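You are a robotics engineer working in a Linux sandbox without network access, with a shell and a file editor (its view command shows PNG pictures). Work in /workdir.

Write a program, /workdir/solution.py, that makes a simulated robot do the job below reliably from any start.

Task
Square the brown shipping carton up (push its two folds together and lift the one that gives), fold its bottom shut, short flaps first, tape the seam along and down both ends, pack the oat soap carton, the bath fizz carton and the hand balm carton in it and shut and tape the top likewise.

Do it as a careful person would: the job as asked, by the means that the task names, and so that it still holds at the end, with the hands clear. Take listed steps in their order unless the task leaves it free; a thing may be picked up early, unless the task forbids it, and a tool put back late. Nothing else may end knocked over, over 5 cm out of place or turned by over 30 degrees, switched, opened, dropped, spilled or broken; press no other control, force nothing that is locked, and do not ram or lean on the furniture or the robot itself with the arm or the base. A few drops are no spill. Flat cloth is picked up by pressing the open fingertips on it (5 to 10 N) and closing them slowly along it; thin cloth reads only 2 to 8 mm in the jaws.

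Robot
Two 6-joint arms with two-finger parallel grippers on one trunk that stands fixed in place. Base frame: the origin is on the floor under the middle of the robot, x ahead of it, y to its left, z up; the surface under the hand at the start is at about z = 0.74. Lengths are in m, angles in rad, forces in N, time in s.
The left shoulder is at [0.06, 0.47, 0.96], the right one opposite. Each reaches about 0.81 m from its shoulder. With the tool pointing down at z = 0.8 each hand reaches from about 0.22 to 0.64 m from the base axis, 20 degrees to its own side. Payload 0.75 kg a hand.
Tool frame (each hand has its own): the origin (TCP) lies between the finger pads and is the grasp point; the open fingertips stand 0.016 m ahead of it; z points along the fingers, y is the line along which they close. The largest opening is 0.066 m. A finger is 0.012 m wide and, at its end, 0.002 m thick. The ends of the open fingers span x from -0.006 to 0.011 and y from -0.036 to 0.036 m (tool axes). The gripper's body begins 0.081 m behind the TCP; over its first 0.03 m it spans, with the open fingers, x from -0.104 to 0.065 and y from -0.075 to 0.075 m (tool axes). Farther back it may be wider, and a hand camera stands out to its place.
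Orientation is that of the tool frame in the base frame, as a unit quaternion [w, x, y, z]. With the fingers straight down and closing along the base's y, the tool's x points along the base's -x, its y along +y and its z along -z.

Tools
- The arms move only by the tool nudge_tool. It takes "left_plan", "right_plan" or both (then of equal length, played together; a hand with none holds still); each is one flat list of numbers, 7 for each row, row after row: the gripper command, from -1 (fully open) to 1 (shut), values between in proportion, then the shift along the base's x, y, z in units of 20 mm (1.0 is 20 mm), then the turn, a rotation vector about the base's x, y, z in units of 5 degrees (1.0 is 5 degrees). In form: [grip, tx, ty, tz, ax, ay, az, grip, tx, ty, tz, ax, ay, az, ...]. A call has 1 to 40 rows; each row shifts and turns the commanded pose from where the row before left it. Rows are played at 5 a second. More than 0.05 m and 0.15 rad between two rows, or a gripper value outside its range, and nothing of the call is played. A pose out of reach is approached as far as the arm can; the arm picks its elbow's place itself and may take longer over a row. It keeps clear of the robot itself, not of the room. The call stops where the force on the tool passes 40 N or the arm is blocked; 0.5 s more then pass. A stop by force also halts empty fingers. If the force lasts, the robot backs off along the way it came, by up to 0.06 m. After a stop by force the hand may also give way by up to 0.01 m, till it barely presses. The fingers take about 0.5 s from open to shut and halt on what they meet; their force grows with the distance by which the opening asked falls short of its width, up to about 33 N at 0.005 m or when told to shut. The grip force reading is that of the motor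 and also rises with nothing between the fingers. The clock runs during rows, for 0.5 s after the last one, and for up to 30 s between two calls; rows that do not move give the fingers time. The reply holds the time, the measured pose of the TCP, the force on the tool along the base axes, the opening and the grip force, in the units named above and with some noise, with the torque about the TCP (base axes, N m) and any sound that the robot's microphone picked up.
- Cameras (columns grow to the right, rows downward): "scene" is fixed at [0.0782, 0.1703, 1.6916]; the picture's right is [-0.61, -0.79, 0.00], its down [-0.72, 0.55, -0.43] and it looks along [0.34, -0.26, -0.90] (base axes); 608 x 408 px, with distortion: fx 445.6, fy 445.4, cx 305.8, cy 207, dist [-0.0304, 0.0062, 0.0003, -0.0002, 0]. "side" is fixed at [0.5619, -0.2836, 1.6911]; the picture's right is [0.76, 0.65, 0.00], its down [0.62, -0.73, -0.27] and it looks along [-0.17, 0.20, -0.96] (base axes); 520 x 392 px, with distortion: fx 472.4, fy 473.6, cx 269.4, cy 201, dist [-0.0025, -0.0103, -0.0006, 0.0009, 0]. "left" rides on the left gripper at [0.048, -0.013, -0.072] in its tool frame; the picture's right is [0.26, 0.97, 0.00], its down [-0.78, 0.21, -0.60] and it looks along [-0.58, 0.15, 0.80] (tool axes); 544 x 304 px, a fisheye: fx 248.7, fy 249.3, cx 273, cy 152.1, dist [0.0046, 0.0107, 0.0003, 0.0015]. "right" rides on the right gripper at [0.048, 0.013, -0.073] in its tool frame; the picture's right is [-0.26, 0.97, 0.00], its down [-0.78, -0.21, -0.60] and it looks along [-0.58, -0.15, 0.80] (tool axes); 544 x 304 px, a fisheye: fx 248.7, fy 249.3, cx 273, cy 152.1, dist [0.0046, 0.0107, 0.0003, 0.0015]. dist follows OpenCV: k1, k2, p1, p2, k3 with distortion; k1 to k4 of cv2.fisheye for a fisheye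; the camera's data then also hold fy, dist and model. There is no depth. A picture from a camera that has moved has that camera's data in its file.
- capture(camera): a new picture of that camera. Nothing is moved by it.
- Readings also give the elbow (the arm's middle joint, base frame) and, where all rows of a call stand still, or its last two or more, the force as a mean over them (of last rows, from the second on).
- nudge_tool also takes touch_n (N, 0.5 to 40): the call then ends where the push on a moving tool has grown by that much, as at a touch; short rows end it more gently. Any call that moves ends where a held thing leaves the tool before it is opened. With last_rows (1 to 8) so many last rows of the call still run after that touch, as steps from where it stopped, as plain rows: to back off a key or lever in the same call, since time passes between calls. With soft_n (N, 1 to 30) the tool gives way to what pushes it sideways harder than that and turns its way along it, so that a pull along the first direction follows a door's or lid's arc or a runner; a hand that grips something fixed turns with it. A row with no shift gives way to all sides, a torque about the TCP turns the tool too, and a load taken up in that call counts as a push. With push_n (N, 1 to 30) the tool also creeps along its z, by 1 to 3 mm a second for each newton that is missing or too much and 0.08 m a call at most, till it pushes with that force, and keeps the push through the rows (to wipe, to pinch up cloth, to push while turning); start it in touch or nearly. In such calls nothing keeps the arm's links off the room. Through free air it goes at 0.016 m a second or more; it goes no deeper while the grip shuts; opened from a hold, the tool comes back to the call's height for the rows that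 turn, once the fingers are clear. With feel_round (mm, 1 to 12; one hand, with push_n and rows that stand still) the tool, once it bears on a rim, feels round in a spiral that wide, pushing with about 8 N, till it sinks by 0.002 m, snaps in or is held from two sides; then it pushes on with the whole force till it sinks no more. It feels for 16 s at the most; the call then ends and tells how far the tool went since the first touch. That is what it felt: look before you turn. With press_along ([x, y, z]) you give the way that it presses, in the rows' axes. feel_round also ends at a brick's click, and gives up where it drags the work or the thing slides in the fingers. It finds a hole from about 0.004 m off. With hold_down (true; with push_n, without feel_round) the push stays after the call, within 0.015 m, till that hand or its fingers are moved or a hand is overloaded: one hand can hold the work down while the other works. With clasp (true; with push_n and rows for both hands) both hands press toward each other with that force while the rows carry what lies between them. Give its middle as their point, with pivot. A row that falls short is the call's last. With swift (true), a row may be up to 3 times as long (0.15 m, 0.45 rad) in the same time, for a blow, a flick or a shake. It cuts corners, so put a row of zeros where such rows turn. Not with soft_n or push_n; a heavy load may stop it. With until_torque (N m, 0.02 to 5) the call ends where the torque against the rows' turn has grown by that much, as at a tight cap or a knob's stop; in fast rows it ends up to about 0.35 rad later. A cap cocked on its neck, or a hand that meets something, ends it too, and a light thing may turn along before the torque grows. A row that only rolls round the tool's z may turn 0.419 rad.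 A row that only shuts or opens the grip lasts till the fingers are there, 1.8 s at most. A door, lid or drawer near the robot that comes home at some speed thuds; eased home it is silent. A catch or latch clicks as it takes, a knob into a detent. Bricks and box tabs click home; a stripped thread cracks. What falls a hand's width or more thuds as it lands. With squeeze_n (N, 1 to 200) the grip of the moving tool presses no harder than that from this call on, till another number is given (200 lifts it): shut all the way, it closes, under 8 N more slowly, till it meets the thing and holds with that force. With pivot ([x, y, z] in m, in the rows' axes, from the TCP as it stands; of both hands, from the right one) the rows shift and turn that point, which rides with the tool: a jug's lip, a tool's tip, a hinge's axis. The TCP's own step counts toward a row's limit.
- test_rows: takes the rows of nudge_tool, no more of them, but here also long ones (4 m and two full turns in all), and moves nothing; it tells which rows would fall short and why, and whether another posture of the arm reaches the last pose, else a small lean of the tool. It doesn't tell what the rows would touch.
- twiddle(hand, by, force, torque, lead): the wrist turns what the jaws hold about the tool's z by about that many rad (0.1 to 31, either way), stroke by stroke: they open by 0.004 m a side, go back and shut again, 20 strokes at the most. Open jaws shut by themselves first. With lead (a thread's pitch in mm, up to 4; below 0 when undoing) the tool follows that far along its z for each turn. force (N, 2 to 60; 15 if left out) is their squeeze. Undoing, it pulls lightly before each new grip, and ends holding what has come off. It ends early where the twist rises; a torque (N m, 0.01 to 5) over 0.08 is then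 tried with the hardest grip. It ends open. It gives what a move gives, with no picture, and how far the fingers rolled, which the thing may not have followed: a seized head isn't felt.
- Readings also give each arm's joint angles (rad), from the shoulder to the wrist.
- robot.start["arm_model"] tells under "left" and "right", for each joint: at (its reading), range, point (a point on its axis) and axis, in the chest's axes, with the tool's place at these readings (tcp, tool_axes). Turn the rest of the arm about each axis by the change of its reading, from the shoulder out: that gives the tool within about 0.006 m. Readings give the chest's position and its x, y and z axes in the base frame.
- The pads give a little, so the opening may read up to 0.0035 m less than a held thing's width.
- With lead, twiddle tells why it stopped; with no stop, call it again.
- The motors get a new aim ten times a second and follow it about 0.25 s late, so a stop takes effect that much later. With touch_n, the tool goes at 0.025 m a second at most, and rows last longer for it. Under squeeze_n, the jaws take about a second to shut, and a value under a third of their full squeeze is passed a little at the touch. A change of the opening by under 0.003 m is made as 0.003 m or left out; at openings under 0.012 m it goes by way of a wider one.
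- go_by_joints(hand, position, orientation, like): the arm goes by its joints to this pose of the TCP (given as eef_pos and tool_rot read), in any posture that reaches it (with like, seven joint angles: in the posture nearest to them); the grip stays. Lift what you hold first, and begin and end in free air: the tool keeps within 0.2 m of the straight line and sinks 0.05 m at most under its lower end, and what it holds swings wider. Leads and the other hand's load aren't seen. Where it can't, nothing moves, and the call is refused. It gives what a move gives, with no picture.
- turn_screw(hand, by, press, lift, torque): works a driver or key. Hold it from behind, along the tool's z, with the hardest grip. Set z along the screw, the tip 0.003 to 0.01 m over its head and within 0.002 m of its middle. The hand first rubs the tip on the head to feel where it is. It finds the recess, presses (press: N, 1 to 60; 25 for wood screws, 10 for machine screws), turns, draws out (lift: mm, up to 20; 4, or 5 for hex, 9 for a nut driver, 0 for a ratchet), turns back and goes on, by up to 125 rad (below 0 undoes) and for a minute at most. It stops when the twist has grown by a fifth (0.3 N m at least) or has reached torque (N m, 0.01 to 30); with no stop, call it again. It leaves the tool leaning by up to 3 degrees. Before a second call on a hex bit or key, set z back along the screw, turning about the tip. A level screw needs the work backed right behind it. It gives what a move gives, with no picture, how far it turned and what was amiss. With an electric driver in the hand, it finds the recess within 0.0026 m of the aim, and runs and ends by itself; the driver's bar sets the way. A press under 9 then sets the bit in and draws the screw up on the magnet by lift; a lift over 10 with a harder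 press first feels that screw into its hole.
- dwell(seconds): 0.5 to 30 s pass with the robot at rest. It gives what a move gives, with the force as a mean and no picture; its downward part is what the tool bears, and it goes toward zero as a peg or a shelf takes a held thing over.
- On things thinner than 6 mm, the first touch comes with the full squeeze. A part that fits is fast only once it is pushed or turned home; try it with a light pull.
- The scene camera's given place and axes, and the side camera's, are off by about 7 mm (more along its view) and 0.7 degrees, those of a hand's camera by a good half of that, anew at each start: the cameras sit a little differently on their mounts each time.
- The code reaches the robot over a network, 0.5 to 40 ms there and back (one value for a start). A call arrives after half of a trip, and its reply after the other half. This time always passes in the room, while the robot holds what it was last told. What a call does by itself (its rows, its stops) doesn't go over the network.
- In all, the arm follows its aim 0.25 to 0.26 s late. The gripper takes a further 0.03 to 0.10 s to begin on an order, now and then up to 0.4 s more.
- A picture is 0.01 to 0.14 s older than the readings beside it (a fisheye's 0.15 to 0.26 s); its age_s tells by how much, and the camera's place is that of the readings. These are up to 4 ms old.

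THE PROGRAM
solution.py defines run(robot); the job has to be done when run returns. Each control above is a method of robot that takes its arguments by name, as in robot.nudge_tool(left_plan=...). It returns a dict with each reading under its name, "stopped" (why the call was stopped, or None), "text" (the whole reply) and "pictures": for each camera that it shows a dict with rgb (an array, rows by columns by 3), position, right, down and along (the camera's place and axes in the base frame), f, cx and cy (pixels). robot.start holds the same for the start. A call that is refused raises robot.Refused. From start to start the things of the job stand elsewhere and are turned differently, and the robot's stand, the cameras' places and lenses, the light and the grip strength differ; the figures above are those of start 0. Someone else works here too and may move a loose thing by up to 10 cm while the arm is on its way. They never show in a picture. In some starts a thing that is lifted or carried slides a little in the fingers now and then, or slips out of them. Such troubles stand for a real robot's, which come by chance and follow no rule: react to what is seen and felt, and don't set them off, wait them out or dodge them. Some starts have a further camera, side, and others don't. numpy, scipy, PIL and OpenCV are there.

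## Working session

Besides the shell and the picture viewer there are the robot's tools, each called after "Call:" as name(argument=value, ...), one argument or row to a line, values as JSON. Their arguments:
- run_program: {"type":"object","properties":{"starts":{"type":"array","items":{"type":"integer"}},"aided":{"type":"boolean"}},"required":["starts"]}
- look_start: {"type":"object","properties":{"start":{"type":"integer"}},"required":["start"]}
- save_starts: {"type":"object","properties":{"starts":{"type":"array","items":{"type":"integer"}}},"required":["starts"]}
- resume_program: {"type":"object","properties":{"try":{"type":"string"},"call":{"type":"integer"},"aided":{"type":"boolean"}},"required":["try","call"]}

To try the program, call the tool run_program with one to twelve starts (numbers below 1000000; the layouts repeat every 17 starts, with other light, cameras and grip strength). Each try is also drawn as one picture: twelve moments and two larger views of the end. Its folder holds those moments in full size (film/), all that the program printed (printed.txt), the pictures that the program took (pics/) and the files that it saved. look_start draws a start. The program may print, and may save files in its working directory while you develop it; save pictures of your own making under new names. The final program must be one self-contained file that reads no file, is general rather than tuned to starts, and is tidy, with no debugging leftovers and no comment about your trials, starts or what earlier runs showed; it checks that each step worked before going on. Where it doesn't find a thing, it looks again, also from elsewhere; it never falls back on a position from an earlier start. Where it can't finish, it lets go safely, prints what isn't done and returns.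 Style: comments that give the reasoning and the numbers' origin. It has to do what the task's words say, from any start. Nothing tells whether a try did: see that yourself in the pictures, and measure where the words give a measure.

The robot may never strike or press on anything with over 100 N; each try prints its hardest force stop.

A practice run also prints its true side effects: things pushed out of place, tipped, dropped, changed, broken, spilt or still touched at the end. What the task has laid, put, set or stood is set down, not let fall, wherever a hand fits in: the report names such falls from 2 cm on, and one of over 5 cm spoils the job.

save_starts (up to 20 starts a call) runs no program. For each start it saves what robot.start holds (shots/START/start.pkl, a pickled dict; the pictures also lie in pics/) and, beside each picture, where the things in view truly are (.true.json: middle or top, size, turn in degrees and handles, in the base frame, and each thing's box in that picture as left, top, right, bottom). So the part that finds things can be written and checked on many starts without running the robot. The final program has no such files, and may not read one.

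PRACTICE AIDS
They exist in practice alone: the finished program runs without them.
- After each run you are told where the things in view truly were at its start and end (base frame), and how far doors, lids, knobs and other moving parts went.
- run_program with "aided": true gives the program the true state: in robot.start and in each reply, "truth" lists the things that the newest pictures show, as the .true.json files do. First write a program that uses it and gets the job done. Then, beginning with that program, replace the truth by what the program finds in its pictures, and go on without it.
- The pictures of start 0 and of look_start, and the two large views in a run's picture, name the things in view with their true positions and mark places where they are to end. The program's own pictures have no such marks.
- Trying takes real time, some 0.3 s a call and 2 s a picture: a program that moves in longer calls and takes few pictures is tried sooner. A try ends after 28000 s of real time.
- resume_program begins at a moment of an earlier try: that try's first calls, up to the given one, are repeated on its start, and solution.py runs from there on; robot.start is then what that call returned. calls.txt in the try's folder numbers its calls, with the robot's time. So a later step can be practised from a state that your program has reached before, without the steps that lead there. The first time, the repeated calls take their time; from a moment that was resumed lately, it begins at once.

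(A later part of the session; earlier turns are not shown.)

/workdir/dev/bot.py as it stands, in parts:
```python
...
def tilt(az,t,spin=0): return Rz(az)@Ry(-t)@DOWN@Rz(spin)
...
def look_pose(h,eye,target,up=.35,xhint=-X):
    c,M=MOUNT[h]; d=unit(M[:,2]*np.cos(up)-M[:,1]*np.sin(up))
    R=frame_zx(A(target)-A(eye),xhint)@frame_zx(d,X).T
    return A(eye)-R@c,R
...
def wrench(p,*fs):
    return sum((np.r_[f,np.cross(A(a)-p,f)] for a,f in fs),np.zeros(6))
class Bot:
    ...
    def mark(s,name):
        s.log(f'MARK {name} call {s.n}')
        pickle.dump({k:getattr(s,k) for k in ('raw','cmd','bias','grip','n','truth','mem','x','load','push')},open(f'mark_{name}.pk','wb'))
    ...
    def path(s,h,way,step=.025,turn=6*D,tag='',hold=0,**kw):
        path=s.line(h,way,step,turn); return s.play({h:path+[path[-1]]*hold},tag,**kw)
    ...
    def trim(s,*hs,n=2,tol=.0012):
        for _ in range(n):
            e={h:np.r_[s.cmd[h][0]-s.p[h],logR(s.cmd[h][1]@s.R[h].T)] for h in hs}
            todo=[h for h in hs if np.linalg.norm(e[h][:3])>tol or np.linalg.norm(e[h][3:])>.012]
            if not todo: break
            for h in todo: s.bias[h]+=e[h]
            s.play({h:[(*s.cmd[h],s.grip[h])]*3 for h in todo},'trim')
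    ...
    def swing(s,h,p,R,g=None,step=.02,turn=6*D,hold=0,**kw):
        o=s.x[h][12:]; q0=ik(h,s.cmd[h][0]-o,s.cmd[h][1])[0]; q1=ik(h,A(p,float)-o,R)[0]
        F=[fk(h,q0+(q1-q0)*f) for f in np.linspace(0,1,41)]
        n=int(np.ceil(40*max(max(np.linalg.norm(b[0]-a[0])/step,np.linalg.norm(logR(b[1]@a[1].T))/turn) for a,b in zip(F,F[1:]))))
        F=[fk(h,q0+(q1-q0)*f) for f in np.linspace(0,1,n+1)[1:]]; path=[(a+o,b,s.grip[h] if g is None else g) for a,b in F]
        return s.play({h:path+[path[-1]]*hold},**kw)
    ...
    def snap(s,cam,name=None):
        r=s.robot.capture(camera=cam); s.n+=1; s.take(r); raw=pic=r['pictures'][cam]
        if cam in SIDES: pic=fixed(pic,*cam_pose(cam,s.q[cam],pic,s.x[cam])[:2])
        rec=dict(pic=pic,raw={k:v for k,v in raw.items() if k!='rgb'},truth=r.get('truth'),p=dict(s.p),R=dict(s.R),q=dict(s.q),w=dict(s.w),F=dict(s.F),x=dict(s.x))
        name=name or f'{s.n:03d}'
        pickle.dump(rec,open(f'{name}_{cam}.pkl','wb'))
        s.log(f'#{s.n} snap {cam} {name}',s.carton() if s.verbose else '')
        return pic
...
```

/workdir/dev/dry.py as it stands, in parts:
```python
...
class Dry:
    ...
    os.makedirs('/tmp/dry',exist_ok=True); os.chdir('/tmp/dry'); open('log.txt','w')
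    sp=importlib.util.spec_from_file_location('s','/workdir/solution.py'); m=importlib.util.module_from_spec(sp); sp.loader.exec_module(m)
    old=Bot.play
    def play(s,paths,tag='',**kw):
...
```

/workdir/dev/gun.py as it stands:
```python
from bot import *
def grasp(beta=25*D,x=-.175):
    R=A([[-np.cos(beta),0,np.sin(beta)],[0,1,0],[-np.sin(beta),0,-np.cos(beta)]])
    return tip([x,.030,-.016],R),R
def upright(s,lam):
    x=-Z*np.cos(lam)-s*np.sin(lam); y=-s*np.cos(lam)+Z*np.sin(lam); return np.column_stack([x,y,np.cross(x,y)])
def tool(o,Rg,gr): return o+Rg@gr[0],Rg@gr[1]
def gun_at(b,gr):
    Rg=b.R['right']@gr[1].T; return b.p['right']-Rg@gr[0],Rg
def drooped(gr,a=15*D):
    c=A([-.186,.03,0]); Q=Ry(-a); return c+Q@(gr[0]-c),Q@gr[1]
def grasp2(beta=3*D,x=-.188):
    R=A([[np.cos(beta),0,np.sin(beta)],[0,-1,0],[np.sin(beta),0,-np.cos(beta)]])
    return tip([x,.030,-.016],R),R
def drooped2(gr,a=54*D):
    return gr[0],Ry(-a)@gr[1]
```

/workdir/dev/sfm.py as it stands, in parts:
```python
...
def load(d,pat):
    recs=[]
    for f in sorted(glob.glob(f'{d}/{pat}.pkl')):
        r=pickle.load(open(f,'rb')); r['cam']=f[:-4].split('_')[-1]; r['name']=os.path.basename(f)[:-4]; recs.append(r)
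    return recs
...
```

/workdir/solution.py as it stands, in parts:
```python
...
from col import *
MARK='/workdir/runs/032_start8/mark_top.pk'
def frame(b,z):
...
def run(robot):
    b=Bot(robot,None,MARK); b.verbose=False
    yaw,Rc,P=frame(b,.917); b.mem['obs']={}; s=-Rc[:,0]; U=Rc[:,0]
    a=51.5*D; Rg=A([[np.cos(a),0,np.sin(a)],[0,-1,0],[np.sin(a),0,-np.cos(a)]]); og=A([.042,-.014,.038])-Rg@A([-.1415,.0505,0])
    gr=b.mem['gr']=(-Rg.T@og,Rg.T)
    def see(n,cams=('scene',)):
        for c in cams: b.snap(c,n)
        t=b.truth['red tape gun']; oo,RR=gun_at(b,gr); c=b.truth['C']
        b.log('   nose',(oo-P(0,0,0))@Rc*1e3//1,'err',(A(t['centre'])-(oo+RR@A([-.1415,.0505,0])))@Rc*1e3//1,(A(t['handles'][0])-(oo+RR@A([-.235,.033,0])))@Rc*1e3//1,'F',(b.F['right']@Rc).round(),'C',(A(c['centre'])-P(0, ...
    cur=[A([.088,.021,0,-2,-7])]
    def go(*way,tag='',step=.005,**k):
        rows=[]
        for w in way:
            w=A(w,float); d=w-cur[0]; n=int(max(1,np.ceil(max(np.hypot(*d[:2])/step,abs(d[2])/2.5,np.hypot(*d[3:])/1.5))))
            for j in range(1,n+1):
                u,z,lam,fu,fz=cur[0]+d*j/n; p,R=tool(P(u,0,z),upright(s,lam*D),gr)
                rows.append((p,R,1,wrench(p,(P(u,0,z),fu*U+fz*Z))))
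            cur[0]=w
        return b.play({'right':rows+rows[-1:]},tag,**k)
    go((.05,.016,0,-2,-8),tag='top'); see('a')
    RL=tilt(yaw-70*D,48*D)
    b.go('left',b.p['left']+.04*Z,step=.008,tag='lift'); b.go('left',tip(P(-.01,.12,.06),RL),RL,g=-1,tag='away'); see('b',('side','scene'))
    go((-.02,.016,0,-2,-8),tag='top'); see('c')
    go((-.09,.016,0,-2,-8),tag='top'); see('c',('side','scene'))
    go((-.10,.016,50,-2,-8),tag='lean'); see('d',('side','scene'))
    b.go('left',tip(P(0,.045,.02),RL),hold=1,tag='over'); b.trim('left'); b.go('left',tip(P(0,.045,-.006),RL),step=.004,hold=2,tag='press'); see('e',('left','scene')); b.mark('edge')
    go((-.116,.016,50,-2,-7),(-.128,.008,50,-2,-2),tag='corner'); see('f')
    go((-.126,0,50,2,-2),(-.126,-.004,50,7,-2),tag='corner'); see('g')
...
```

Call:
resume_program(
  try="032_start8",
  call=218,
  aided=true,
)

```text
start 8: the program ran to its end; ended at 304 s after 32 calls; force stops 0; side effects: carton back bottom is still touched; ct gun is still touched; picture: runs/033_start8/film.png
truly, at the start (base frame, m): brown shipping carton middle [0.401, -0.083, 0.742], turned -76.0 degrees; oat soap carton middle [0.41, 0.243, 0.764], turned -52.0 degrees; brown shipping carton inside top [0.358, -0.094, 0.818], turned -76.0 degrees; bath fizz carton middle [0.484, 0.281, 0.768], turned -52.0 degrees; hand balm carton middle [0.545, 0.334, 0.765], turned -52.0 degrees; green work board middle [0.48, 0.284, 0.744], turned -52.0 degrees; brown shipping carton left bottom flap middle [0.31, -0.069, 0.748], turned to 0.0 degrees (shut 90.0, open 0.0); brown shipping carton front bottom flap middle [0.315, -0.104, 0.742], turned to 0.0 degrees (shut 90.0, open 0.0); brown shipping carton left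 wall middle [0.392, -0.049, 0.748], turned to 2.0 degrees (shut 90.0, open 0.0); brown shipping carton left top flap middle [0.475, -0.028, 0.748], turned to 0.0 degrees (shut 90.0, open 0.0); brown shipping carton back bottom flap middle [0.351, -0.25, 0.751], turned to 0.0 degrees (shut 90.0, open 0.0); brown shipping carton front top flap middle [0.487, -0.062, 0.742], turned to 0.0 degrees (shut 90.0, open 0.0); brown shipping carton back wall middle [0.437, -0.228, 0.751], turned to 178.0 degrees (shut 90.0, open 0.0); brown shipping carton right bottom flap middle [0.363, -0.283, 0.744], turned to -0.0 degrees (shut 90.0, open 0.0); brown shipping carton right wall middle [0.446, -0.263, 0.744], turned to 2.0 degrees (shut 90.0, open 0.0); brown shipping carton back top flap middle [0.523, -0.207, 0.751], turned to 0.0 degrees (shut 90.0, open 0.0)
truly, at the end (base frame, m): brown shipping carton middle [0.313, -0.209, 0.866], turned -31.0 degrees; oat soap carton middle [0.41, 0.243, 0.764], turned -52.0 degrees; brown shipping carton inside top [0.352, -0.144, 0.911], turned -31.0 degrees; bath fizz carton middle [0.484, 0.281, 0.768], turned -52.0 degrees; hand balm carton middle [0.545, 0.334, 0.765], turned -52.0 degrees; brown shipping carton back bottom flap middle [0.367, -0.108, 0.917], turned to 90.3 degrees (shut 90.0, open 0.0); brown shipping carton back wall middle [0.387, -0.075, 0.866], turned to 87.6 degrees (shut 90.0, open 0.0); red tape gun middle [0.257, -0.077, 1.068], turned -28.0 degrees; brown shipping carton left bottom flap middle [0.288, -0.102, 0.913], turned to 90.0 degrees (shut 90.0, open 0.0); brown shipping carton front bottom flap middle [0.332, -0.177, 0.917], turned to 90.3 degrees (shut 90.0, open 0.0); brown shipping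 carton right bottom flap middle [0.412, -0.182, 0.912], turned to 91.5 degrees (shut 90.0, open 0.0); brown shipping carton left wall middle [0.254, -0.084, 0.866], turned to 92.4 degrees (shut 90.0, open 0.0); brown shipping carton right wall middle [0.445, -0.2, 0.866], turned to 92.4 degrees (shut 90.0, open 0.0); brown shipping carton back top flap middle [0.386, -0.075, 0.778], turned to 0.9 degrees (shut 90.0, open 0.0); brown shipping carton left top flap middle [0.254, -0.084, 0.782], turned to 0.0 degrees (shut 90.0, open 0.0); brown shipping carton right top flap middle [0.445, -0.2, 0.782], turned to -0.0 degrees (shut 90.0, open 0.0)
truly, parts that move: brown shipping carton left bottom flap turns from 90 (shut) to 0 (open) degrees: 0 at the start, 0 to 90.3 on the way, 90 at the end; brown shipping carton front bottom flap turns from 90 (shut) to 0 (open) degrees: 0 at the start, 0 to 90.3 on the way, 90.3 at the end; brown shipping carton left wall turns from 90 (shut) to 0 (open) degrees: 2 at the start, 2 to 92.4 on the way, 92.4 at the end; brown shipping carton left top flap turns from 90 (shut) to 0 (open) degrees: 0 at the start, 0 to 0 on the way, 0 at the end; brown shipping carton back bottom flap turns from 90 (shut) to 0 (open) degrees: 0 at the start, 0 to 90.3 on the way, 90.3 at the end; brown shipping carton front top flap turns from 90 (shut) to 0 (open) degrees: 0 at the start, 0 to 1.4 on the way, 0.3 at the end; brown shipping carton back wall turns from 90 (shut) to 0 (open) degrees: 178 at the start, 87.6 to 178 on the way, 87.6 at the end; brown shipping carton right bottom flap turns from 90 (shut) to 0 (open) degrees: -0 at the start, -0 to 91.5 on the way, 91.5 at the end
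```

```bash
cd /workdir; ./lg | grep -v snap; python3 mont.py last '[c-i]*_scene,?_left,?_side' 4 0.75
```

```text
frame [ 0.3517 -0.145   0.917 ] -31.0
#219 top t270 r[0.425 -0.178 1.129] e[-6 4 -1][-0 1 0] F[4 0 2] w22  heard: rip
   nose [40. -3. 15.] err [-1.  1. -2.] [-1.  1. -3.] F [3. 2. 2.] C [0. 0. 0.] -31.0
#221 lift t272 l[0.312 -0.111 0.962] e[1 0 -14][-1 -0 0] F[-1 3 -1] w66 
#222 away t274 l[0.409 -0.023 0.977] e[2 2 -10][-1 -1 0] F[-4 2 -1] w66 
   nose [39. -3. 15.] err [-2.  2. -3.] [-2.  2. -3.] F [3. 4. 1.] C [-1.  0.  0.] -31.0
#225 top t277 r[0.363 -0.142 1.130] e[-8 4 -1][-1 1 0] F[2 2 2] w22  heard: rip, rip
   nose [-30.  -4.  15.] err [-1.  2. -3.] [-1.  2. -2.] F [1. 3. 2.] C [-1.  0.  0.] -31.0
#227 top t281 r[0.302 -0.106 1.130] e[-8 4 -0][-1 0 0] F[2 2 3] w22  heard: rip, rip
   nose [-99.  -5.  15.] err [-1.  4. -3.] [-1.  3. -2.] F [0. 3. 3.] C [-1.  0.  0.] -31.0
#230 lean t286 r[0.147 -0.020 1.087] e[-15 -1 -1][1 1 1] F[0 -2 -1] w22 
   nose [-116.   -7.   11.] err [1. 5. 1.] [1. 6. 1.] F [ 2. -2. -1.] C [-1.  0.  0.] -31.0
#233 over t287 l[0.377 -0.094 0.938] e[-0 1 -9][-1 -1 -0] F[-3 3 0] w66 
#234 trim t288 l[0.381 -0.094 0.947] e[4 1 -1][0 -0 1] F[-3 3 -0] w66 
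#235 trim t290 l[0.376 -0.096 0.949] e[-1 -2 2][-0 0 0] F[-1 1 0] w66 
#236 press t292 l[0.376 -0.099 0.936] e[-1 -4 14][-1 0 -0] F[0 -1 7] w66 
   nose [-117.   -6.   11.] err [1. 5. 1.] [1. 6. 1.] F [ 1. -1. -2.] C [-1.  0.  0.] -31.0
MARK edge call 238
#239 corner t294 r[0.125 -0.007 1.085] e[-13 -1 5][1 -0 1] F[0 -2 -4] w22 
   nose [-139.   -4.   12.] err [1. 5. 1.] [1. 7. 1.] F [ 2. -2. -4.] C [-1.  0.  0.] -31.0
#241 corner t297 r[0.153 -0.014 1.078] e[14 -7 10][-3 -3 -1] F[0 -1 -4] w22 
   nose [-101.   -4.   14.] err [1. 5. 1.] [1. 5. 1.] F [ 0. -1. -4.] C [-1.  0.  0.] -31.0
#243 down t299 r[0.156 -0.014 1.050] e[17 -8 23][-6 -6 2] F[-1 1 5] w22  heard: rip
   nose [-87.  -1.  -3.] err [0. 4. 6.] [-3.  6. -2.] F [-1.  1.  5.] C [-1.  0.  0.] -31.0
MARK down call 244
#245 cut42 t301 r[0.174 -0.023 1.065] e[16 -5 21][-7 -8 3] F[-2 3 10] w23  heard: rip
   nose [-82.   4.  -3.] err [2. 4. 6.] [-3.  5. -3.] F [-3.  1. 10.] C [-1.  0.  0.] -31.0
#247 cut34 t302 r[0.196 -0.038 1.083] e[17 -7 27][-6 -8 4] F[-2 1 12] w23 
   nose [-76.   6.  -1.] err [2. 4. 6.] [-4.  5. -2.] F [-2. -0. 12.] C [-1.  0.  0.] -31.0
#249 cut26 t304 r[0.216 -0.050 1.099] e[14 -6 33][-5 -9 5] F[-4 1 16] w23 
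   nose [-76.  10.   1.] err [3. 3. 6.] [-4.  5. -2.] F [-4. -1. 16.] C [-1.  2.  0.] -31.0
```

View /workdir/v/m.png

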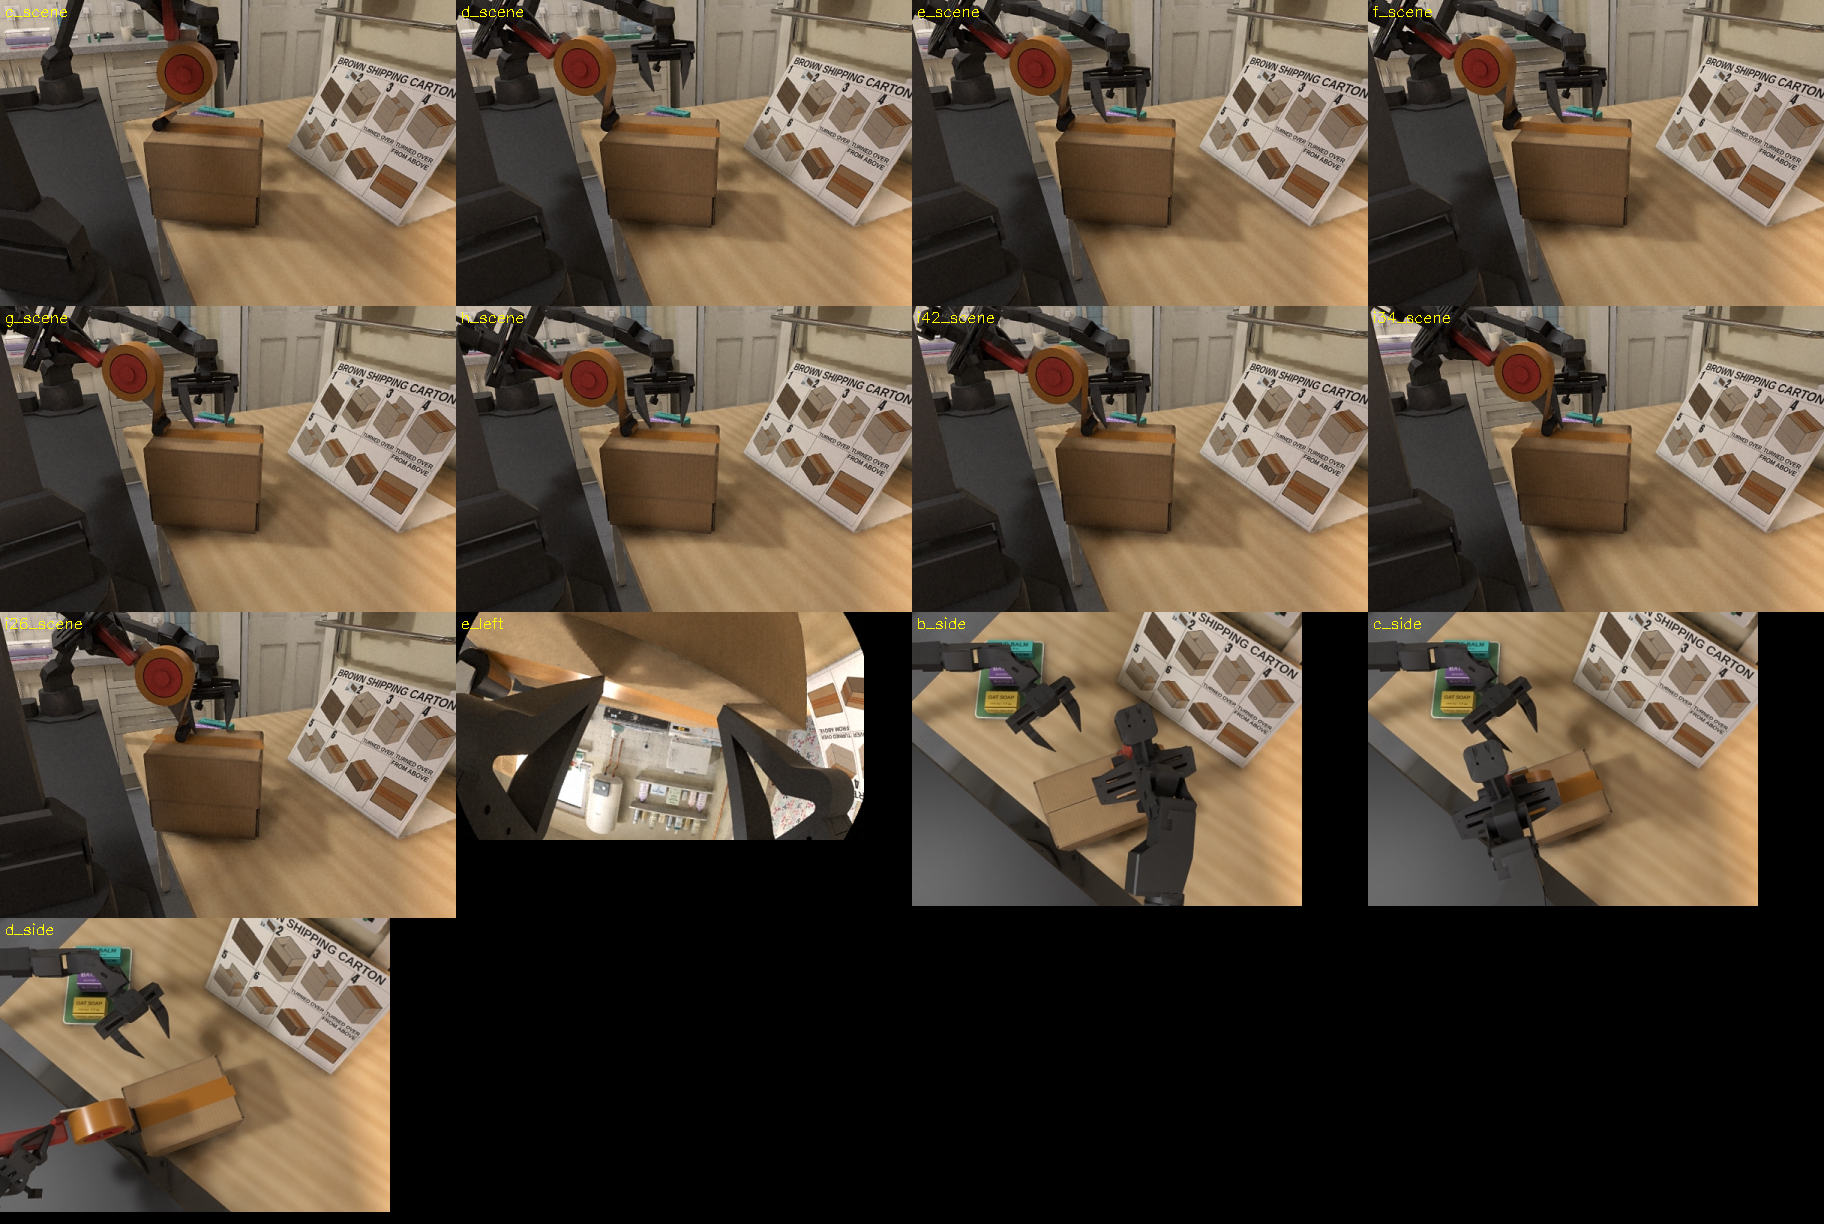

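```bash
cd /workdir; python3 - <<'E'
s=open('solution.py').read()
s=s.replace("032_start8/mark_top","033_start8/mark_edge").replace("cur=[A([.088,.021,0,-2,-7])]","cur=[A([-.10,.016,50,-2,-8])]")
s=s[:s.index("    go((.05,.016,0,-2,-8)")]+'''    go((-.116,.014,50,0,-4),(-.128,.008,50,0,0),(-.128,-.015,50,0,0),tag='corner'); see('f')
    b.trim('right',n=1); see('f2')
    go((-.126,-.015,50,6,-1),tag='wall'); see('g')
    go((-.126,-.05,50,6,-2),tag='down'); see('h',('left','side','scene')); b.mark('down')
    for lam in (42,34,26): go((-.126,-.05,lam,6,-2),tag=f'cut{lam}'); see('i%d'%lam)
'''
open('solution.py','w').write(s)
E
python3 dev/dry.py 2>&1 | tail -12
```

```text
corner r: reach 123 joint 44 q5 80 dq 1 tab 306 plat 188 hh 39
wall r: reach 133 joint 46 q5 80 dq 0 tab 306 plat 188 hh 47
down r: reach 136 joint 46 q5 77 dq 1 tab 271 plat 153 hh 46
cut42 r: reach 150 joint 50 q5 71 dq 2 tab 276 plat 160 hh 39
cut34 r: reach 160 joint 56 q5 65 dq 2 tab 291 plat 188 hh 28
cut26 r: reach 170 joint 62 q5 59 dq 2 tab 305 plat 205 hh 18
```

Call:
resume_program(
  try="033_start8",
  call=238,
  aided=true,
)

```text
start 8: the program ran to its end; ended at 305 s after 16 calls; force stops 0; side effects: carton back bottom is still touched; ct gun is still touched; picture: runs/034_start8/film.png
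truly, at the start (base frame, m): brown shipping carton middle [0.401, -0.083, 0.742], turned -76.0 degrees; oat soap carton middle [0.41, 0.243, 0.764], turned -52.0 degrees; brown shipping carton inside top [0.358, -0.094, 0.818], turned -76.0 degrees; bath fizz carton middle [0.484, 0.281, 0.768], turned -52.0 degrees; hand balm carton middle [0.545, 0.334, 0.765], turned -52.0 degrees; green work board middle [0.48, 0.284, 0.744], turned -52.0 degrees; brown shipping carton left bottom flap middle [0.31, -0.069, 0.748], turned to 0.0 degrees (shut 90.0, open 0.0); brown shipping carton front bottom flap middle [0.315, -0.104, 0.742], turned to 0.0 degrees (shut 90.0, open 0.0); brown shipping carton left wall middle [0.392, -0.049, 0.748], turned to 2.0 degrees (shut 90.0, open 0.0); brown shipping carton left top flap middle [0.475, -0.028, 0.748], turned to 0.0 degrees (shut 90.0, open 0.0); brown shipping carton back bottom flap middle [0.351, -0.25, 0.751], turned to 0.0 degrees (shut 90.0, open 0.0); brown shipping carton front top flap middle [0.487, -0.062, 0.742], turned to 0.0 degrees (shut 90.0, open 0.0); brown shipping carton back wall middle [0.437, -0.228, 0.751], turned to 178.0 degrees (shut 90.0, open 0.0); brown shipping carton right bottom flap middle [0.363, -0.283, 0.744], turned to -0.0 degrees (shut 90.0, open 0.0); brown shipping carton right wall middle [0.446, -0.263, 0.744], turned to 2.0 degrees (shut 90.0, open 0.0); brown shipping carton back top flap middle [0.523, -0.207, 0.751], turned to 0.0 degrees (shut 90.0, open 0.0)
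truly, at the end (base frame, m): brown shipping carton middle [0.329, -0.219, 0.866], turned -30.0 degrees; oat soap carton middle [0.41, 0.243, 0.764], turned -52.0 degrees; brown shipping carton inside top [0.368, -0.153, 0.911], turned -30.0 degrees; bath fizz carton middle [0.484, 0.281, 0.768], turned -52.0 degrees; hand balm carton middle [0.545, 0.334, 0.765], turned -52.0 degrees; brown shipping carton back bottom flap middle [0.382, -0.116, 0.917], turned to 90.3 degrees (shut 90.0, open 0.0); brown shipping carton left bottom flap middle [0.303, -0.113, 0.913], turned to 90.0 degrees (shut 90.0, open 0.0); brown shipping carton back wall middle [0.401, -0.083, 0.866], turned to 87.6 degrees (shut 90.0, open 0.0); red tape gun middle [0.234, -0.065, 1.009], turned -32.0 degrees; brown shipping carton front bottom flap middle [0.349, -0.186, 0.917], turned to 90.3 degrees (shut 90.0, open 0.0); brown shipping carton right bottom flap middle [0.428, -0.19, 0.912], turned to 91.4 degrees (shut 90.0, open 0.0); brown shipping carton left wall middle [0.269, -0.095, 0.866], turned to 92.4 degrees (shut 90.0, open 0.0); brown shipping carton right wall middle [0.462, -0.208, 0.866], turned to 92.4 degrees (shut 90.0, open 0.0); brown shipping carton back top flap middle [0.401, -0.084, 0.778], turned to 0.8 degrees (shut 90.0, open 0.0); brown shipping carton left top flap middle [0.269, -0.095, 0.782], turned to 0.0 degrees (shut 90.0, open 0.0); brown shipping carton front top flap middle [0.329, -0.219, 0.778], turned to 0.3 degrees (shut 90.0, open 0.0)
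truly, parts that move: brown shipping carton left bottom flap turns from 90 (shut) to 0 (open) degrees: 0 at the start, 0 to 90.3 on the way, 90 at the end; brown shipping carton front bottom flap turns from 90 (shut) to 0 (open) degrees: 0 at the start, 0 to 90.3 on the way, 90.3 at the end; brown shipping carton left wall turns from 90 (shut) to 0 (open) degrees: 2 at the start, 2 to 92.4 on the way, 92.4 at the end; brown shipping carton left top flap turns from 90 (shut) to 0 (open) degrees: 0 at the start, 0 to 0 on the way, 0 at the end; brown shipping carton back bottom flap turns from 90 (shut) to 0 (open) degrees: 0 at the start, 0 to 90.3 on the way, 90.3 at the end; brown shipping carton front top flap turns from 90 (shut) to 0 (open) degrees: 0 at the start, 0 to 1.4 on the way, 0.3 at the end; brown shipping carton back wall turns from 90 (shut) to 0 (open) degrees: 178 at the start, 87.6 to 178 on the way, 87.6 at the end; brown shipping carton right bottom flap turns from 90 (shut) to 0 (open) degrees: -0 at the start, -0 to 91.5 on the way, 91.4 at the end
```

```bash
cd /workdir; ./lg | grep -v snap; python3 mont.py last '*_scene' 4 1.5 100,20,380,320
```

```text
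frame [ 0.3517 -0.144   0.917 ] -31.0
#239 corner t295 r[0.132 -0.006 1.071] e[-5 -2 14][-0 -1 1] F[-0 0 -2] w22 
   nose [-128.   -1.    1.] err [0. 5. 1.] [1. 6. 1.] F [-0.  0. -2.] C [0. 0. 0.] -31.0
#241 trim t296 r[0.134 -0.004 1.058] e[-3 1 1][0 -0 0] F[-0 0 -3] w22 
   nose [-131.    0.  -14.] err [1. 5. 1.] [1. 6. 1.] F [-0. -0. -3.] C [0. 0. 0.] -31.0
#243 wall t298 r[0.142 -0.005 1.055] e[3 -0 -1][-0 -1 -1] F[-2 3 -3] w22  heard: rip
   nose [-123.    0.  -16.] err [ 0.  5. -2.] [4. 5. 3.] F [-4.  1. -3.] C [0. 0. 0.] -31.0
#245 down t300 r[0.147 -0.009 1.019] e[8 -3 -3][-1 -0 -1] F[-2 2 -3] w22 
   nose [-115.   -4.  -51.] err [ 0.  4. -3.] [3. 6. 2.] F [-3.  0. -3.] C [8. 0. 0.] -31.0
MARK down call 248
   nose [-115.   -3.  -59.] err [-1.  4. -3.] [3. 5. 2.] F [-6.  4. -4.] C [8. 0. 0.] -31.0
#251 cut34 t304 r[0.187 -0.029 1.041] e[7 1 -10][-3 -2 -0] F[-3 5 -2] w22 
   nose [-110.   -1.  -56.] err [ 0.  4. -4.] [4. 5. 1.] F [-5.  3. -2.] C [19.  1.  0.] -30.0
#253 cut26 t305 r[0.204 -0.041 1.054] e[2 3 -6][-2 -2 1] F[-5 5 1] w22 
   nose [-118.    1.  -54.] err [-2.  4. -4.] [3. 4. 0.] F [-7.  2.  1.] C [19.  1.  0.] -30.0
```

View /workdir/v/m.png

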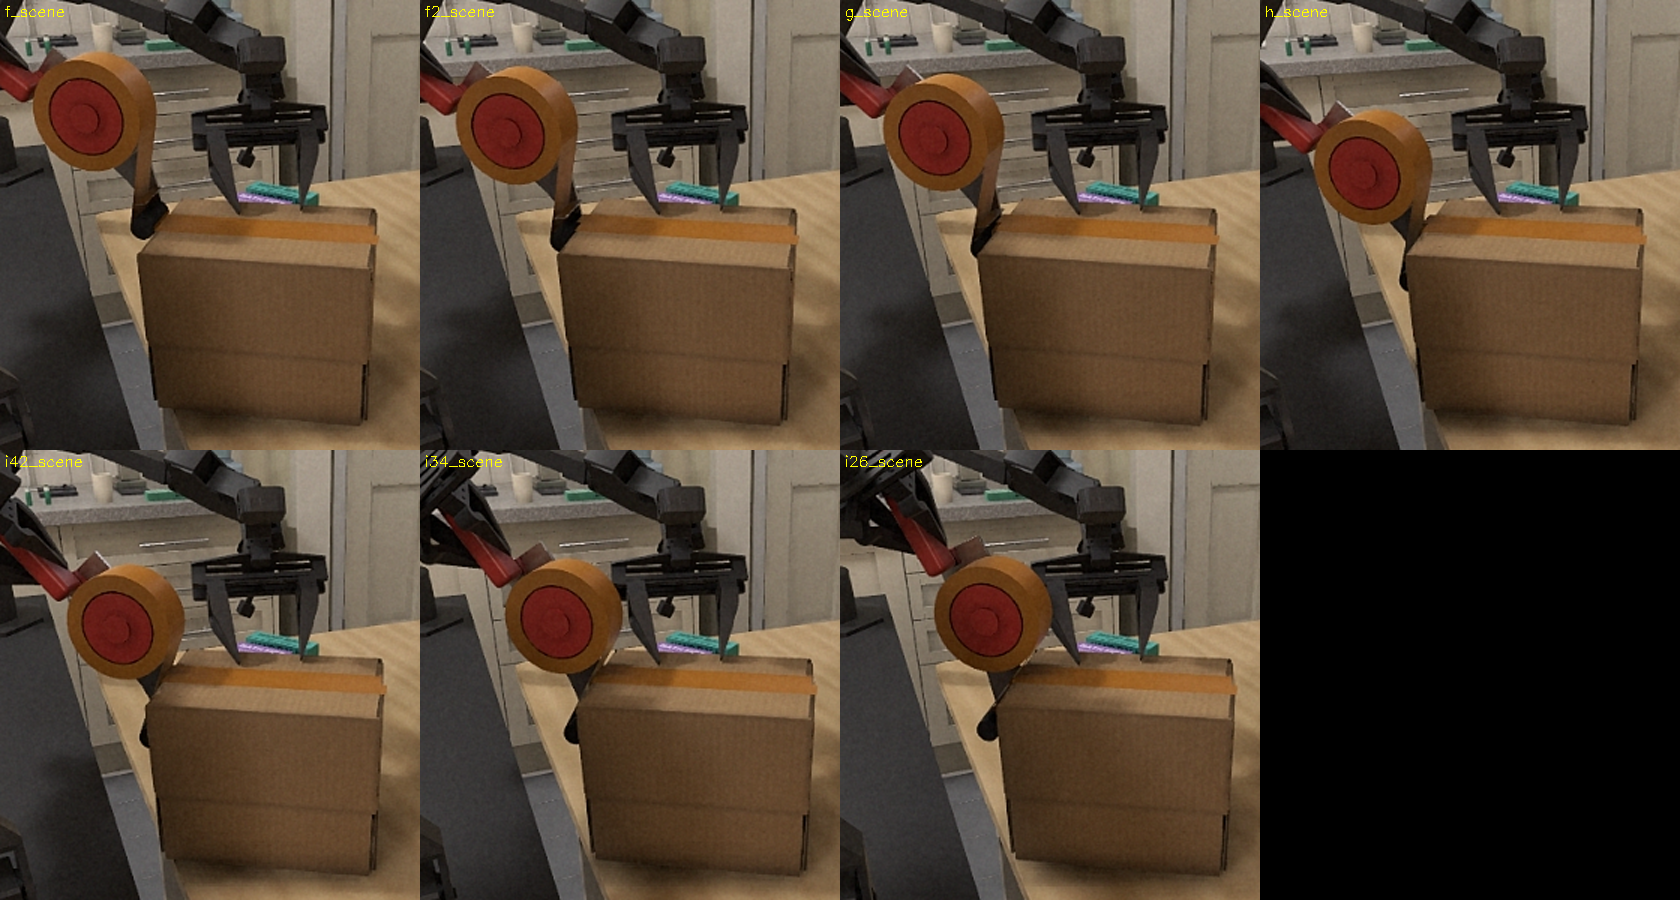

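```bash
cd /workdir; ./lg | grep heard
cat > solution.py <<'E'
import sys; sys.path.insert(0,'/workdir/dev')
from col import *
MARK='/workdir/runs/034_start8/mark_down.pk'
def frame(b,z):
    t=b.truth['C']; yaw=t['yaw']*D; o=A([*t['centre'][:2],z])+Rz(yaw)@A([0,.077,0])
    b.mem.update(o=o,yaw=yaw); b.log('frame',o,yaw/D); Rc=Rz(yaw)
    return yaw,Rc,lambda u,v,z:o+Rc@A([u,v,z])
def run(robot):
    b=Bot(robot,None,MARK); b.verbose=False
    yaw,Rc,P=frame(b,.917); b.mem['obs']={}; s=-Rc[:,0]; U=Rc[:,0]; gr=b.mem['gr']
    def see(n,cams=('scene',)):
        for c in cams: b.snap(c,n)
        t=b.truth['red tape gun']; p,R=b.p['right'],b.R['right']
        c,h=(A(t['centre'])-p)@R,(A(t['handles'][0])-p)@R
        b.log('   gun in tool',c*1e3//1,h*1e3//1,'ang',np.arctan2((c-h)[2],(c-h)[0])//D,t['tilt'],t['yaw'],t['centre'])
    cur=[A([-.134,-.05,50,6,-2])]
    def go(*way,tag='',step=.005,**k):
        rows=[]
        for w in way:
            w=A(w,float); d=w-cur[0]; n=int(max(1,np.ceil(max(np.hypot(*d[:2])/step,abs(d[2])/2.5,np.hypot(*d[3:])/1.5))))
            for j in range(1,n+1):
                u,z,lam,fu,fz=cur[0]+d*j/n; p,R=tool(P(u,0,z),upright(s,lam*D),gr)
                rows.append((p,R,1,wrench(p,(P(u,0,z),fu*U+fz*Z))))
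            cur[0]=w
        return b.play({'right':rows+rows[-1:]},tag,**k)
    for lam in (47,44,41): go((-.134,-.05,lam,6,-2),tag=f'cut{lam}')
    go((-.134,-.05,41,0,0),(-.16,-.05,41,0,0),(-.16,.07,30,0,0),tag='off',step=.01); see('a')
    b.go('left',b.p['left']+.05*Z,step=.01); b.go('left',A([.33,.12,1.05]),tilt(-60*D,30*D)); see('b')
    b.go('right',*tool(P(.0,-.12,.08),upright(s,0),gr),step=.02,turn=5*D,tag='out')
    Rg=Rz(25.5*D); o=A([.464,-.5,.768])+Rz(25*D)@A([.1415,-.0505,0])
    p,R=tool(o,Rg,grasp2(x=-.181))
    arc=lambda a:p+Rg@A([.188*(1-np.cos(a*D)),0,.188*np.sin(a*D)])
    b.swing('right',arc(52)+.05*Z,R,step=.02,turn=5*D,hold=2,tag='back'); see('c'); b.trim('right')
    for a in (50,35,20,8,0): b.go('right',arc(a),step=.008,hold=1,tag=f'lay{a}'); see(f'd{a}')
    b.load['right']=None; b.go('right',g=G(.05),hold=3,tag='open'); b.go('right',p+.13*Z,step=.015); see('e'); b.mem.pop('gr'); b.mark('taped')
    b.swing('right',*look_pose('right',P(.27,-.06,.1),P(.1,0,-.02),xhint=-Z),g=-1,hold=2,tag='lookR'); b.snap('right','f')
    b.swing('left',*look_pose('left',P(-.24,.06,.11),P(-.1,0,-.02),xhint=-Z),hold=2,tag='lookL'); b.snap('left','f'); b.snap('side','f')
E
python3 dev/dry.py 2>&1 | tail -22
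```

```text
#243 wall t298 r[0.142 -0.005 1.055] e[3 -0 -1][-0 -1 -1] F[-2 3 -3] w22  heard: rip
#249 cut42 t302 r[0.163 -0.017 1.024] e[5 0 -14][-2 -2 -1] F[-3 6 -4] w22  heard: snap
cut47 r: reach 149 joint 50 q5 75 dq 1 tab 274 plat 159 hh 43
cut44 r: reach 153 joint 52 q5 73 dq 1 tab 281 plat 169 hh 40
cut41 r: reach 157 joint 54 q5 70 dq 1 tab 287 plat 179 hh 37
off r: reach 87 joint 45 q5 70 dq 2 tab 289 plat 184 hh 37
252 l: reach 45 joint 26 q5 52 dq 1 tab 185 plat 174 hh 46
253 l: reach 64 joint 34 q5 46 dq 7 tab 234 plat 196 hh 44
out r: reach 98 joint 47 q5 67 dq 6 tab 429 plat 329 hh 134
back r: reach 125 joint 26 q5 75 dq 4 tab 237 plat 290 hh 286
lay50 r: reach 129 joint 26 q5 65 dq 1 tab 183 plat 249 hh 523
lay35 r: reach 156 joint 27 q5 57 dq 2 tab 147 plat 203 hh 525
lay20 r: reach 192 joint 30 q5 48 dq 1 tab 103 plat 161 hh 533
lay8 r: reach 219 joint 32 q5 41 dq 1 tab 65 plat 136 hh 539
lay0 r: reach 230 joint 34 q5 36 dq 1 tab 39 plat 128 hh 542
open r: reach 232 joint 34 q5 36 dq 0 tab 39 plat 128 hh 542
263 r: reach 207 joint 33 q5 39 dq 3 tab 53 plat 131 hh 542
lookR r: reach 19 joint 11 q5 59 dq 5 tab 170 plat 203 hh 339
lookL l: reach 137 joint 55 q5 42 dq 3 tab 249 plat 155 hh 277
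```

Call:
resume_program(
  try="034_start8",
  call=248,
  aided=true,
)

```text
start 8: the program ran to its end; ended at 358 s after 33 calls; force stops 0; side effects: none; picture: runs/035_start8/film.png
truly, at the start (base frame, m): brown shipping carton middle [0.401, -0.083, 0.742], turned -76.0 degrees; oat soap carton middle [0.41, 0.243, 0.764], turned -52.0 degrees; brown shipping carton inside top [0.358, -0.094, 0.818], turned -76.0 degrees; bath fizz carton middle [0.484, 0.281, 0.768], turned -52.0 degrees; hand balm carton middle [0.545, 0.334, 0.765], turned -52.0 degrees; green work board middle [0.48, 0.284, 0.744], turned -52.0 degrees; brown shipping carton left bottom flap middle [0.31, -0.069, 0.748], turned to 0.0 degrees (shut 90.0, open 0.0); brown shipping carton front bottom flap middle [0.315, -0.104, 0.742], turned to 0.0 degrees (shut 90.0, open 0.0); brown shipping carton left wall middle [0.392, -0.049, 0.748], turned to 2.0 degrees (shut 90.0, open 0.0); brown shipping carton left top flap middle [0.475, -0.028, 0.748], turned to 0.0 degrees (shut 90.0, open 0.0); brown shipping carton back bottom flap middle [0.351, -0.25, 0.751], turned to 0.0 degrees (shut 90.0, open 0.0); brown shipping carton front top flap middle [0.487, -0.062, 0.742], turned to 0.0 degrees (shut 90.0, open 0.0); brown shipping carton back wall middle [0.437, -0.228, 0.751], turned to 178.0 degrees (shut 90.0, open 0.0); brown shipping carton right bottom flap middle [0.363, -0.283, 0.744], turned to -0.0 degrees (shut 90.0, open 0.0); brown shipping carton right wall middle [0.446, -0.263, 0.744], turned to 2.0 degrees (shut 90.0, open 0.0); brown shipping carton back top flap middle [0.523, -0.207, 0.751], turned to 0.0 degrees (shut 90.0, open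 0.0)
truly, at the end (base frame, m): brown shipping carton middle [0.32, -0.214, 0.866], turned -31.0 degrees; oat soap carton middle [0.41, 0.243, 0.764], turned -52.0 degrees; brown shipping carton inside top [0.359, -0.148, 0.911], turned -31.0 degrees; bath fizz carton middle [0.484, 0.281, 0.768], turned -52.0 degrees; hand balm carton middle [0.545, 0.334, 0.765], turned -52.0 degrees; brown shipping carton left bottom flap middle [0.293, -0.107, 0.913], turned to 90.0 degrees (shut 90.0, open 0.0); brown shipping carton left wall middle [0.26, -0.089, 0.866], turned to 92.4 degrees (shut 90.0, open 0.0); brown shipping carton right bottom flap middle [0.419, -0.185, 0.912], turned to 91.4 degrees (shut 90.0, open 0.0); brown shipping carton right wall middle [0.452, -0.203, 0.866], turned to 92.4 degrees (shut 90.0, open 0.0); brown shipping carton back bottom flap middle [0.373, -0.111, 0.917], turned to 90.3 degrees (shut 90.0, open 0.0); brown shipping carton front bottom flap middle [0.339, -0.181, 0.917], turned to 90.3 degrees (shut 90.0, open 0.0); brown shipping carton back wall middle [0.392, -0.079, 0.866], turned to 87.6 degrees (shut 90.0, open 0.0); brown shipping carton left top flap middle [0.26, -0.089, 0.782], turned to 0.0 degrees (shut 90.0, open 0.0); brown shipping carton right top flap middle [0.452, -0.203, 0.782], turned to -0.0 degrees (shut 90.0, open 0.0); brown shipping carton back top flap middle [0.392, -0.079, 0.778], turned to 0.8 degrees (shut 90.0, open 0.0); brown shipping carton front top flap middle [0.32, -0.214, 0.778], turned to 0.3 degrees (shut 90.0, open 0.0)
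truly, parts that move: brown shipping carton left bottom flap turns from 90 (shut) to 0 (open) degrees: 0 at the start, 0 to 90 on the way, 90 at the end; brown shipping carton front bottom flap turns from 90 (shut) to 0 (open) degrees: 0 at the start, 0 to 90.3 on the way, 90.3 at the end; brown shipping carton left wall turns from 90 (shut) to 0 (open) degrees: 2 at the start, 2 to 92.4 on the way, 92.4 at the end; brown shipping carton left top flap turns from 90 (shut) to 0 (open) degrees: 0 at the start, 0 to 0 on the way, 0 at the end; brown shipping carton back bottom flap turns from 90 (shut) to 0 (open) degrees: 0 at the start, 0 to 90.3 on the way, 90.3 at the end; brown shipping carton front top flap turns from 90 (shut) to 0 (open) degrees: 0 at the start, 0 to 0.3 on the way, 0.3 at the end; brown shipping carton back wall turns from 90 (shut) to 0 (open) degrees: 178 at the start, 87.6 to 178 on the way, 87.6 at the end; brown shipping carton right bottom flap turns from 90 (shut) to 0 (open) degrees: -0 at the start, -0 to 91.5 on the way, 91.4 at the end
```

```bash
cd /workdir; ./lg | grep -v ' snap '; python3 mont.py last 'f_*,b_scene' 2 1.5
```

```text
frame [ 0.3597 -0.148   0.917 ] -31.0
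#249 cut47 t302 r[0.152 -0.010 1.014] e[5 -0 -14][-3 -1 -1] F[-4 5 -4] w22 
#250 cut44 t303 r[0.160 -0.014 1.020] e[5 -0 -14][-2 -1 -1] F[-4 5 -4] w22  heard: snap
#251 cut41 t304 r[0.166 -0.018 1.028] e[4 1 -12][-2 -2 -0] F[-5 5 -3] w22 
#252 off t309 r[0.167 -0.017 1.159] e[-3 6 -17][-2 -1 0] F[0 1 -6] w22 
   gun in tool [ 38. -13.  43.] [-21.  -1. -31.] ang 51.0 89 -34.0 [0.2, -0.041, 1.116]
#254  t311 l[0.376 -0.101 0.969] e[-0 -2 -16][1 1 0] F[-1 1 -2] w66 
#255  t313 l[0.329 0.112 1.052] e[-1 -8 2][-1 2 -0] F[1 -2 1] w66 
   gun in tool [ 39. -13.  43.] [-21.  -1. -31.] ang 51.0 89 -33.0 [0.2, -0.042, 1.118]
#257 out t317 r[0.332 -0.260 1.188] e[-2 1 -6][0 0 -1] F[-2 -1 -7] w22 
#258 back t326 r[0.497 -0.476 0.985] e[-3 3 -4][0 3 0] F[-4 0 -5] w22 
#259 back t327 r[0.498 -0.504 0.962] e[-4 2 -4][1 2 -0] F[-3 0 -5] w22 
   gun in tool [ 33. -20.  42.] [-25.  -6. -33.] ang 52.0 51 23.0 [0.52, -0.471, 0.921]
#261 trim t328 r[0.504 -0.506 0.962] e[2 0 -4][-0 1 0] F[0 0 -4] w22 
#262 trim t330 r[0.504 -0.507 0.961] e[2 -1 -5][-0 1 0] F[4 -0 -4] w22 
#263 lay50 t332 r[0.499 -0.509 0.921] e[2 -1 9][-0 -1 0] F[-0 0 -3] w22 
   gun in tool [ 33. -19.  40.] [-25.  -6. -34.] ang 51.0 48 21.0 [0.524, -0.477, 0.882]
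#265 lay35 t334 r[0.469 -0.525 0.879] e[2 -3 3][-0 -1 -1] F[3 -2 0] w22 
   gun in tool [ 39. -20.  32.] [-33.  -6. -29.] ang 40.0 37 22.0 [0.499, -0.491, 0.849]
#267 lay20 t336 r[0.451 -0.535 0.844] e[5 -2 11][-0 -2 -0] F[-0 -1 0] w22 
   gun in tool [ 42. -21.  22.] [-40.  -6. -22.] ang 28.0 24 23.0 [0.483, -0.498, 0.824]
#269 lay8 t338 r[0.443 -0.540 0.804] e[5 -3 10][-0 -2 -0] F[0 -1 0] w22 
   gun in tool [ 44. -21.  11.] [-47.  -6. -15.] ang 15.0 11 24.0 [0.476, -0.502, 0.796]
#271 lay0 t339 r[0.442 -0.540 0.779] e[5 -3 11][-0 -2 -0] F[1 -0 0] w22 
   gun in tool [ 43. -21.   5.] [-49.  -5.  -9.] ang 8.0 4 24.0 [0.473, -0.503, 0.777]
#273 open t341 r[0.438 -0.540 0.774] e[1 -3 6][-0 -1 -0] F[0 -0 1] w50 
#274  t343 r[0.431 -0.538 0.891] e[-5 -1 -7][0 1 -0] F[-0 1 -2] w50 
   gun in tool [ 45.  -9. 124.] [-48.   6. 120.] ang 2.0 0 24.0 [0.473, -0.508, 0.769]
MARK taped call 275
#276 lookR t352 r[0.525 -0.325 0.972] e[-0 -4 0][-0 -2 -1] F[-4 -1 -1] w66 
#277 lookR t355 r[0.513 -0.272 0.993] e[0 -3 0][0 -1 -1] F[-6 -1 -1] w66 
#279 lookL t358 l[0.235 -0.034 0.993] e[-3 0 1][-1 1 -0] F[-1 3 -1] w66 
```

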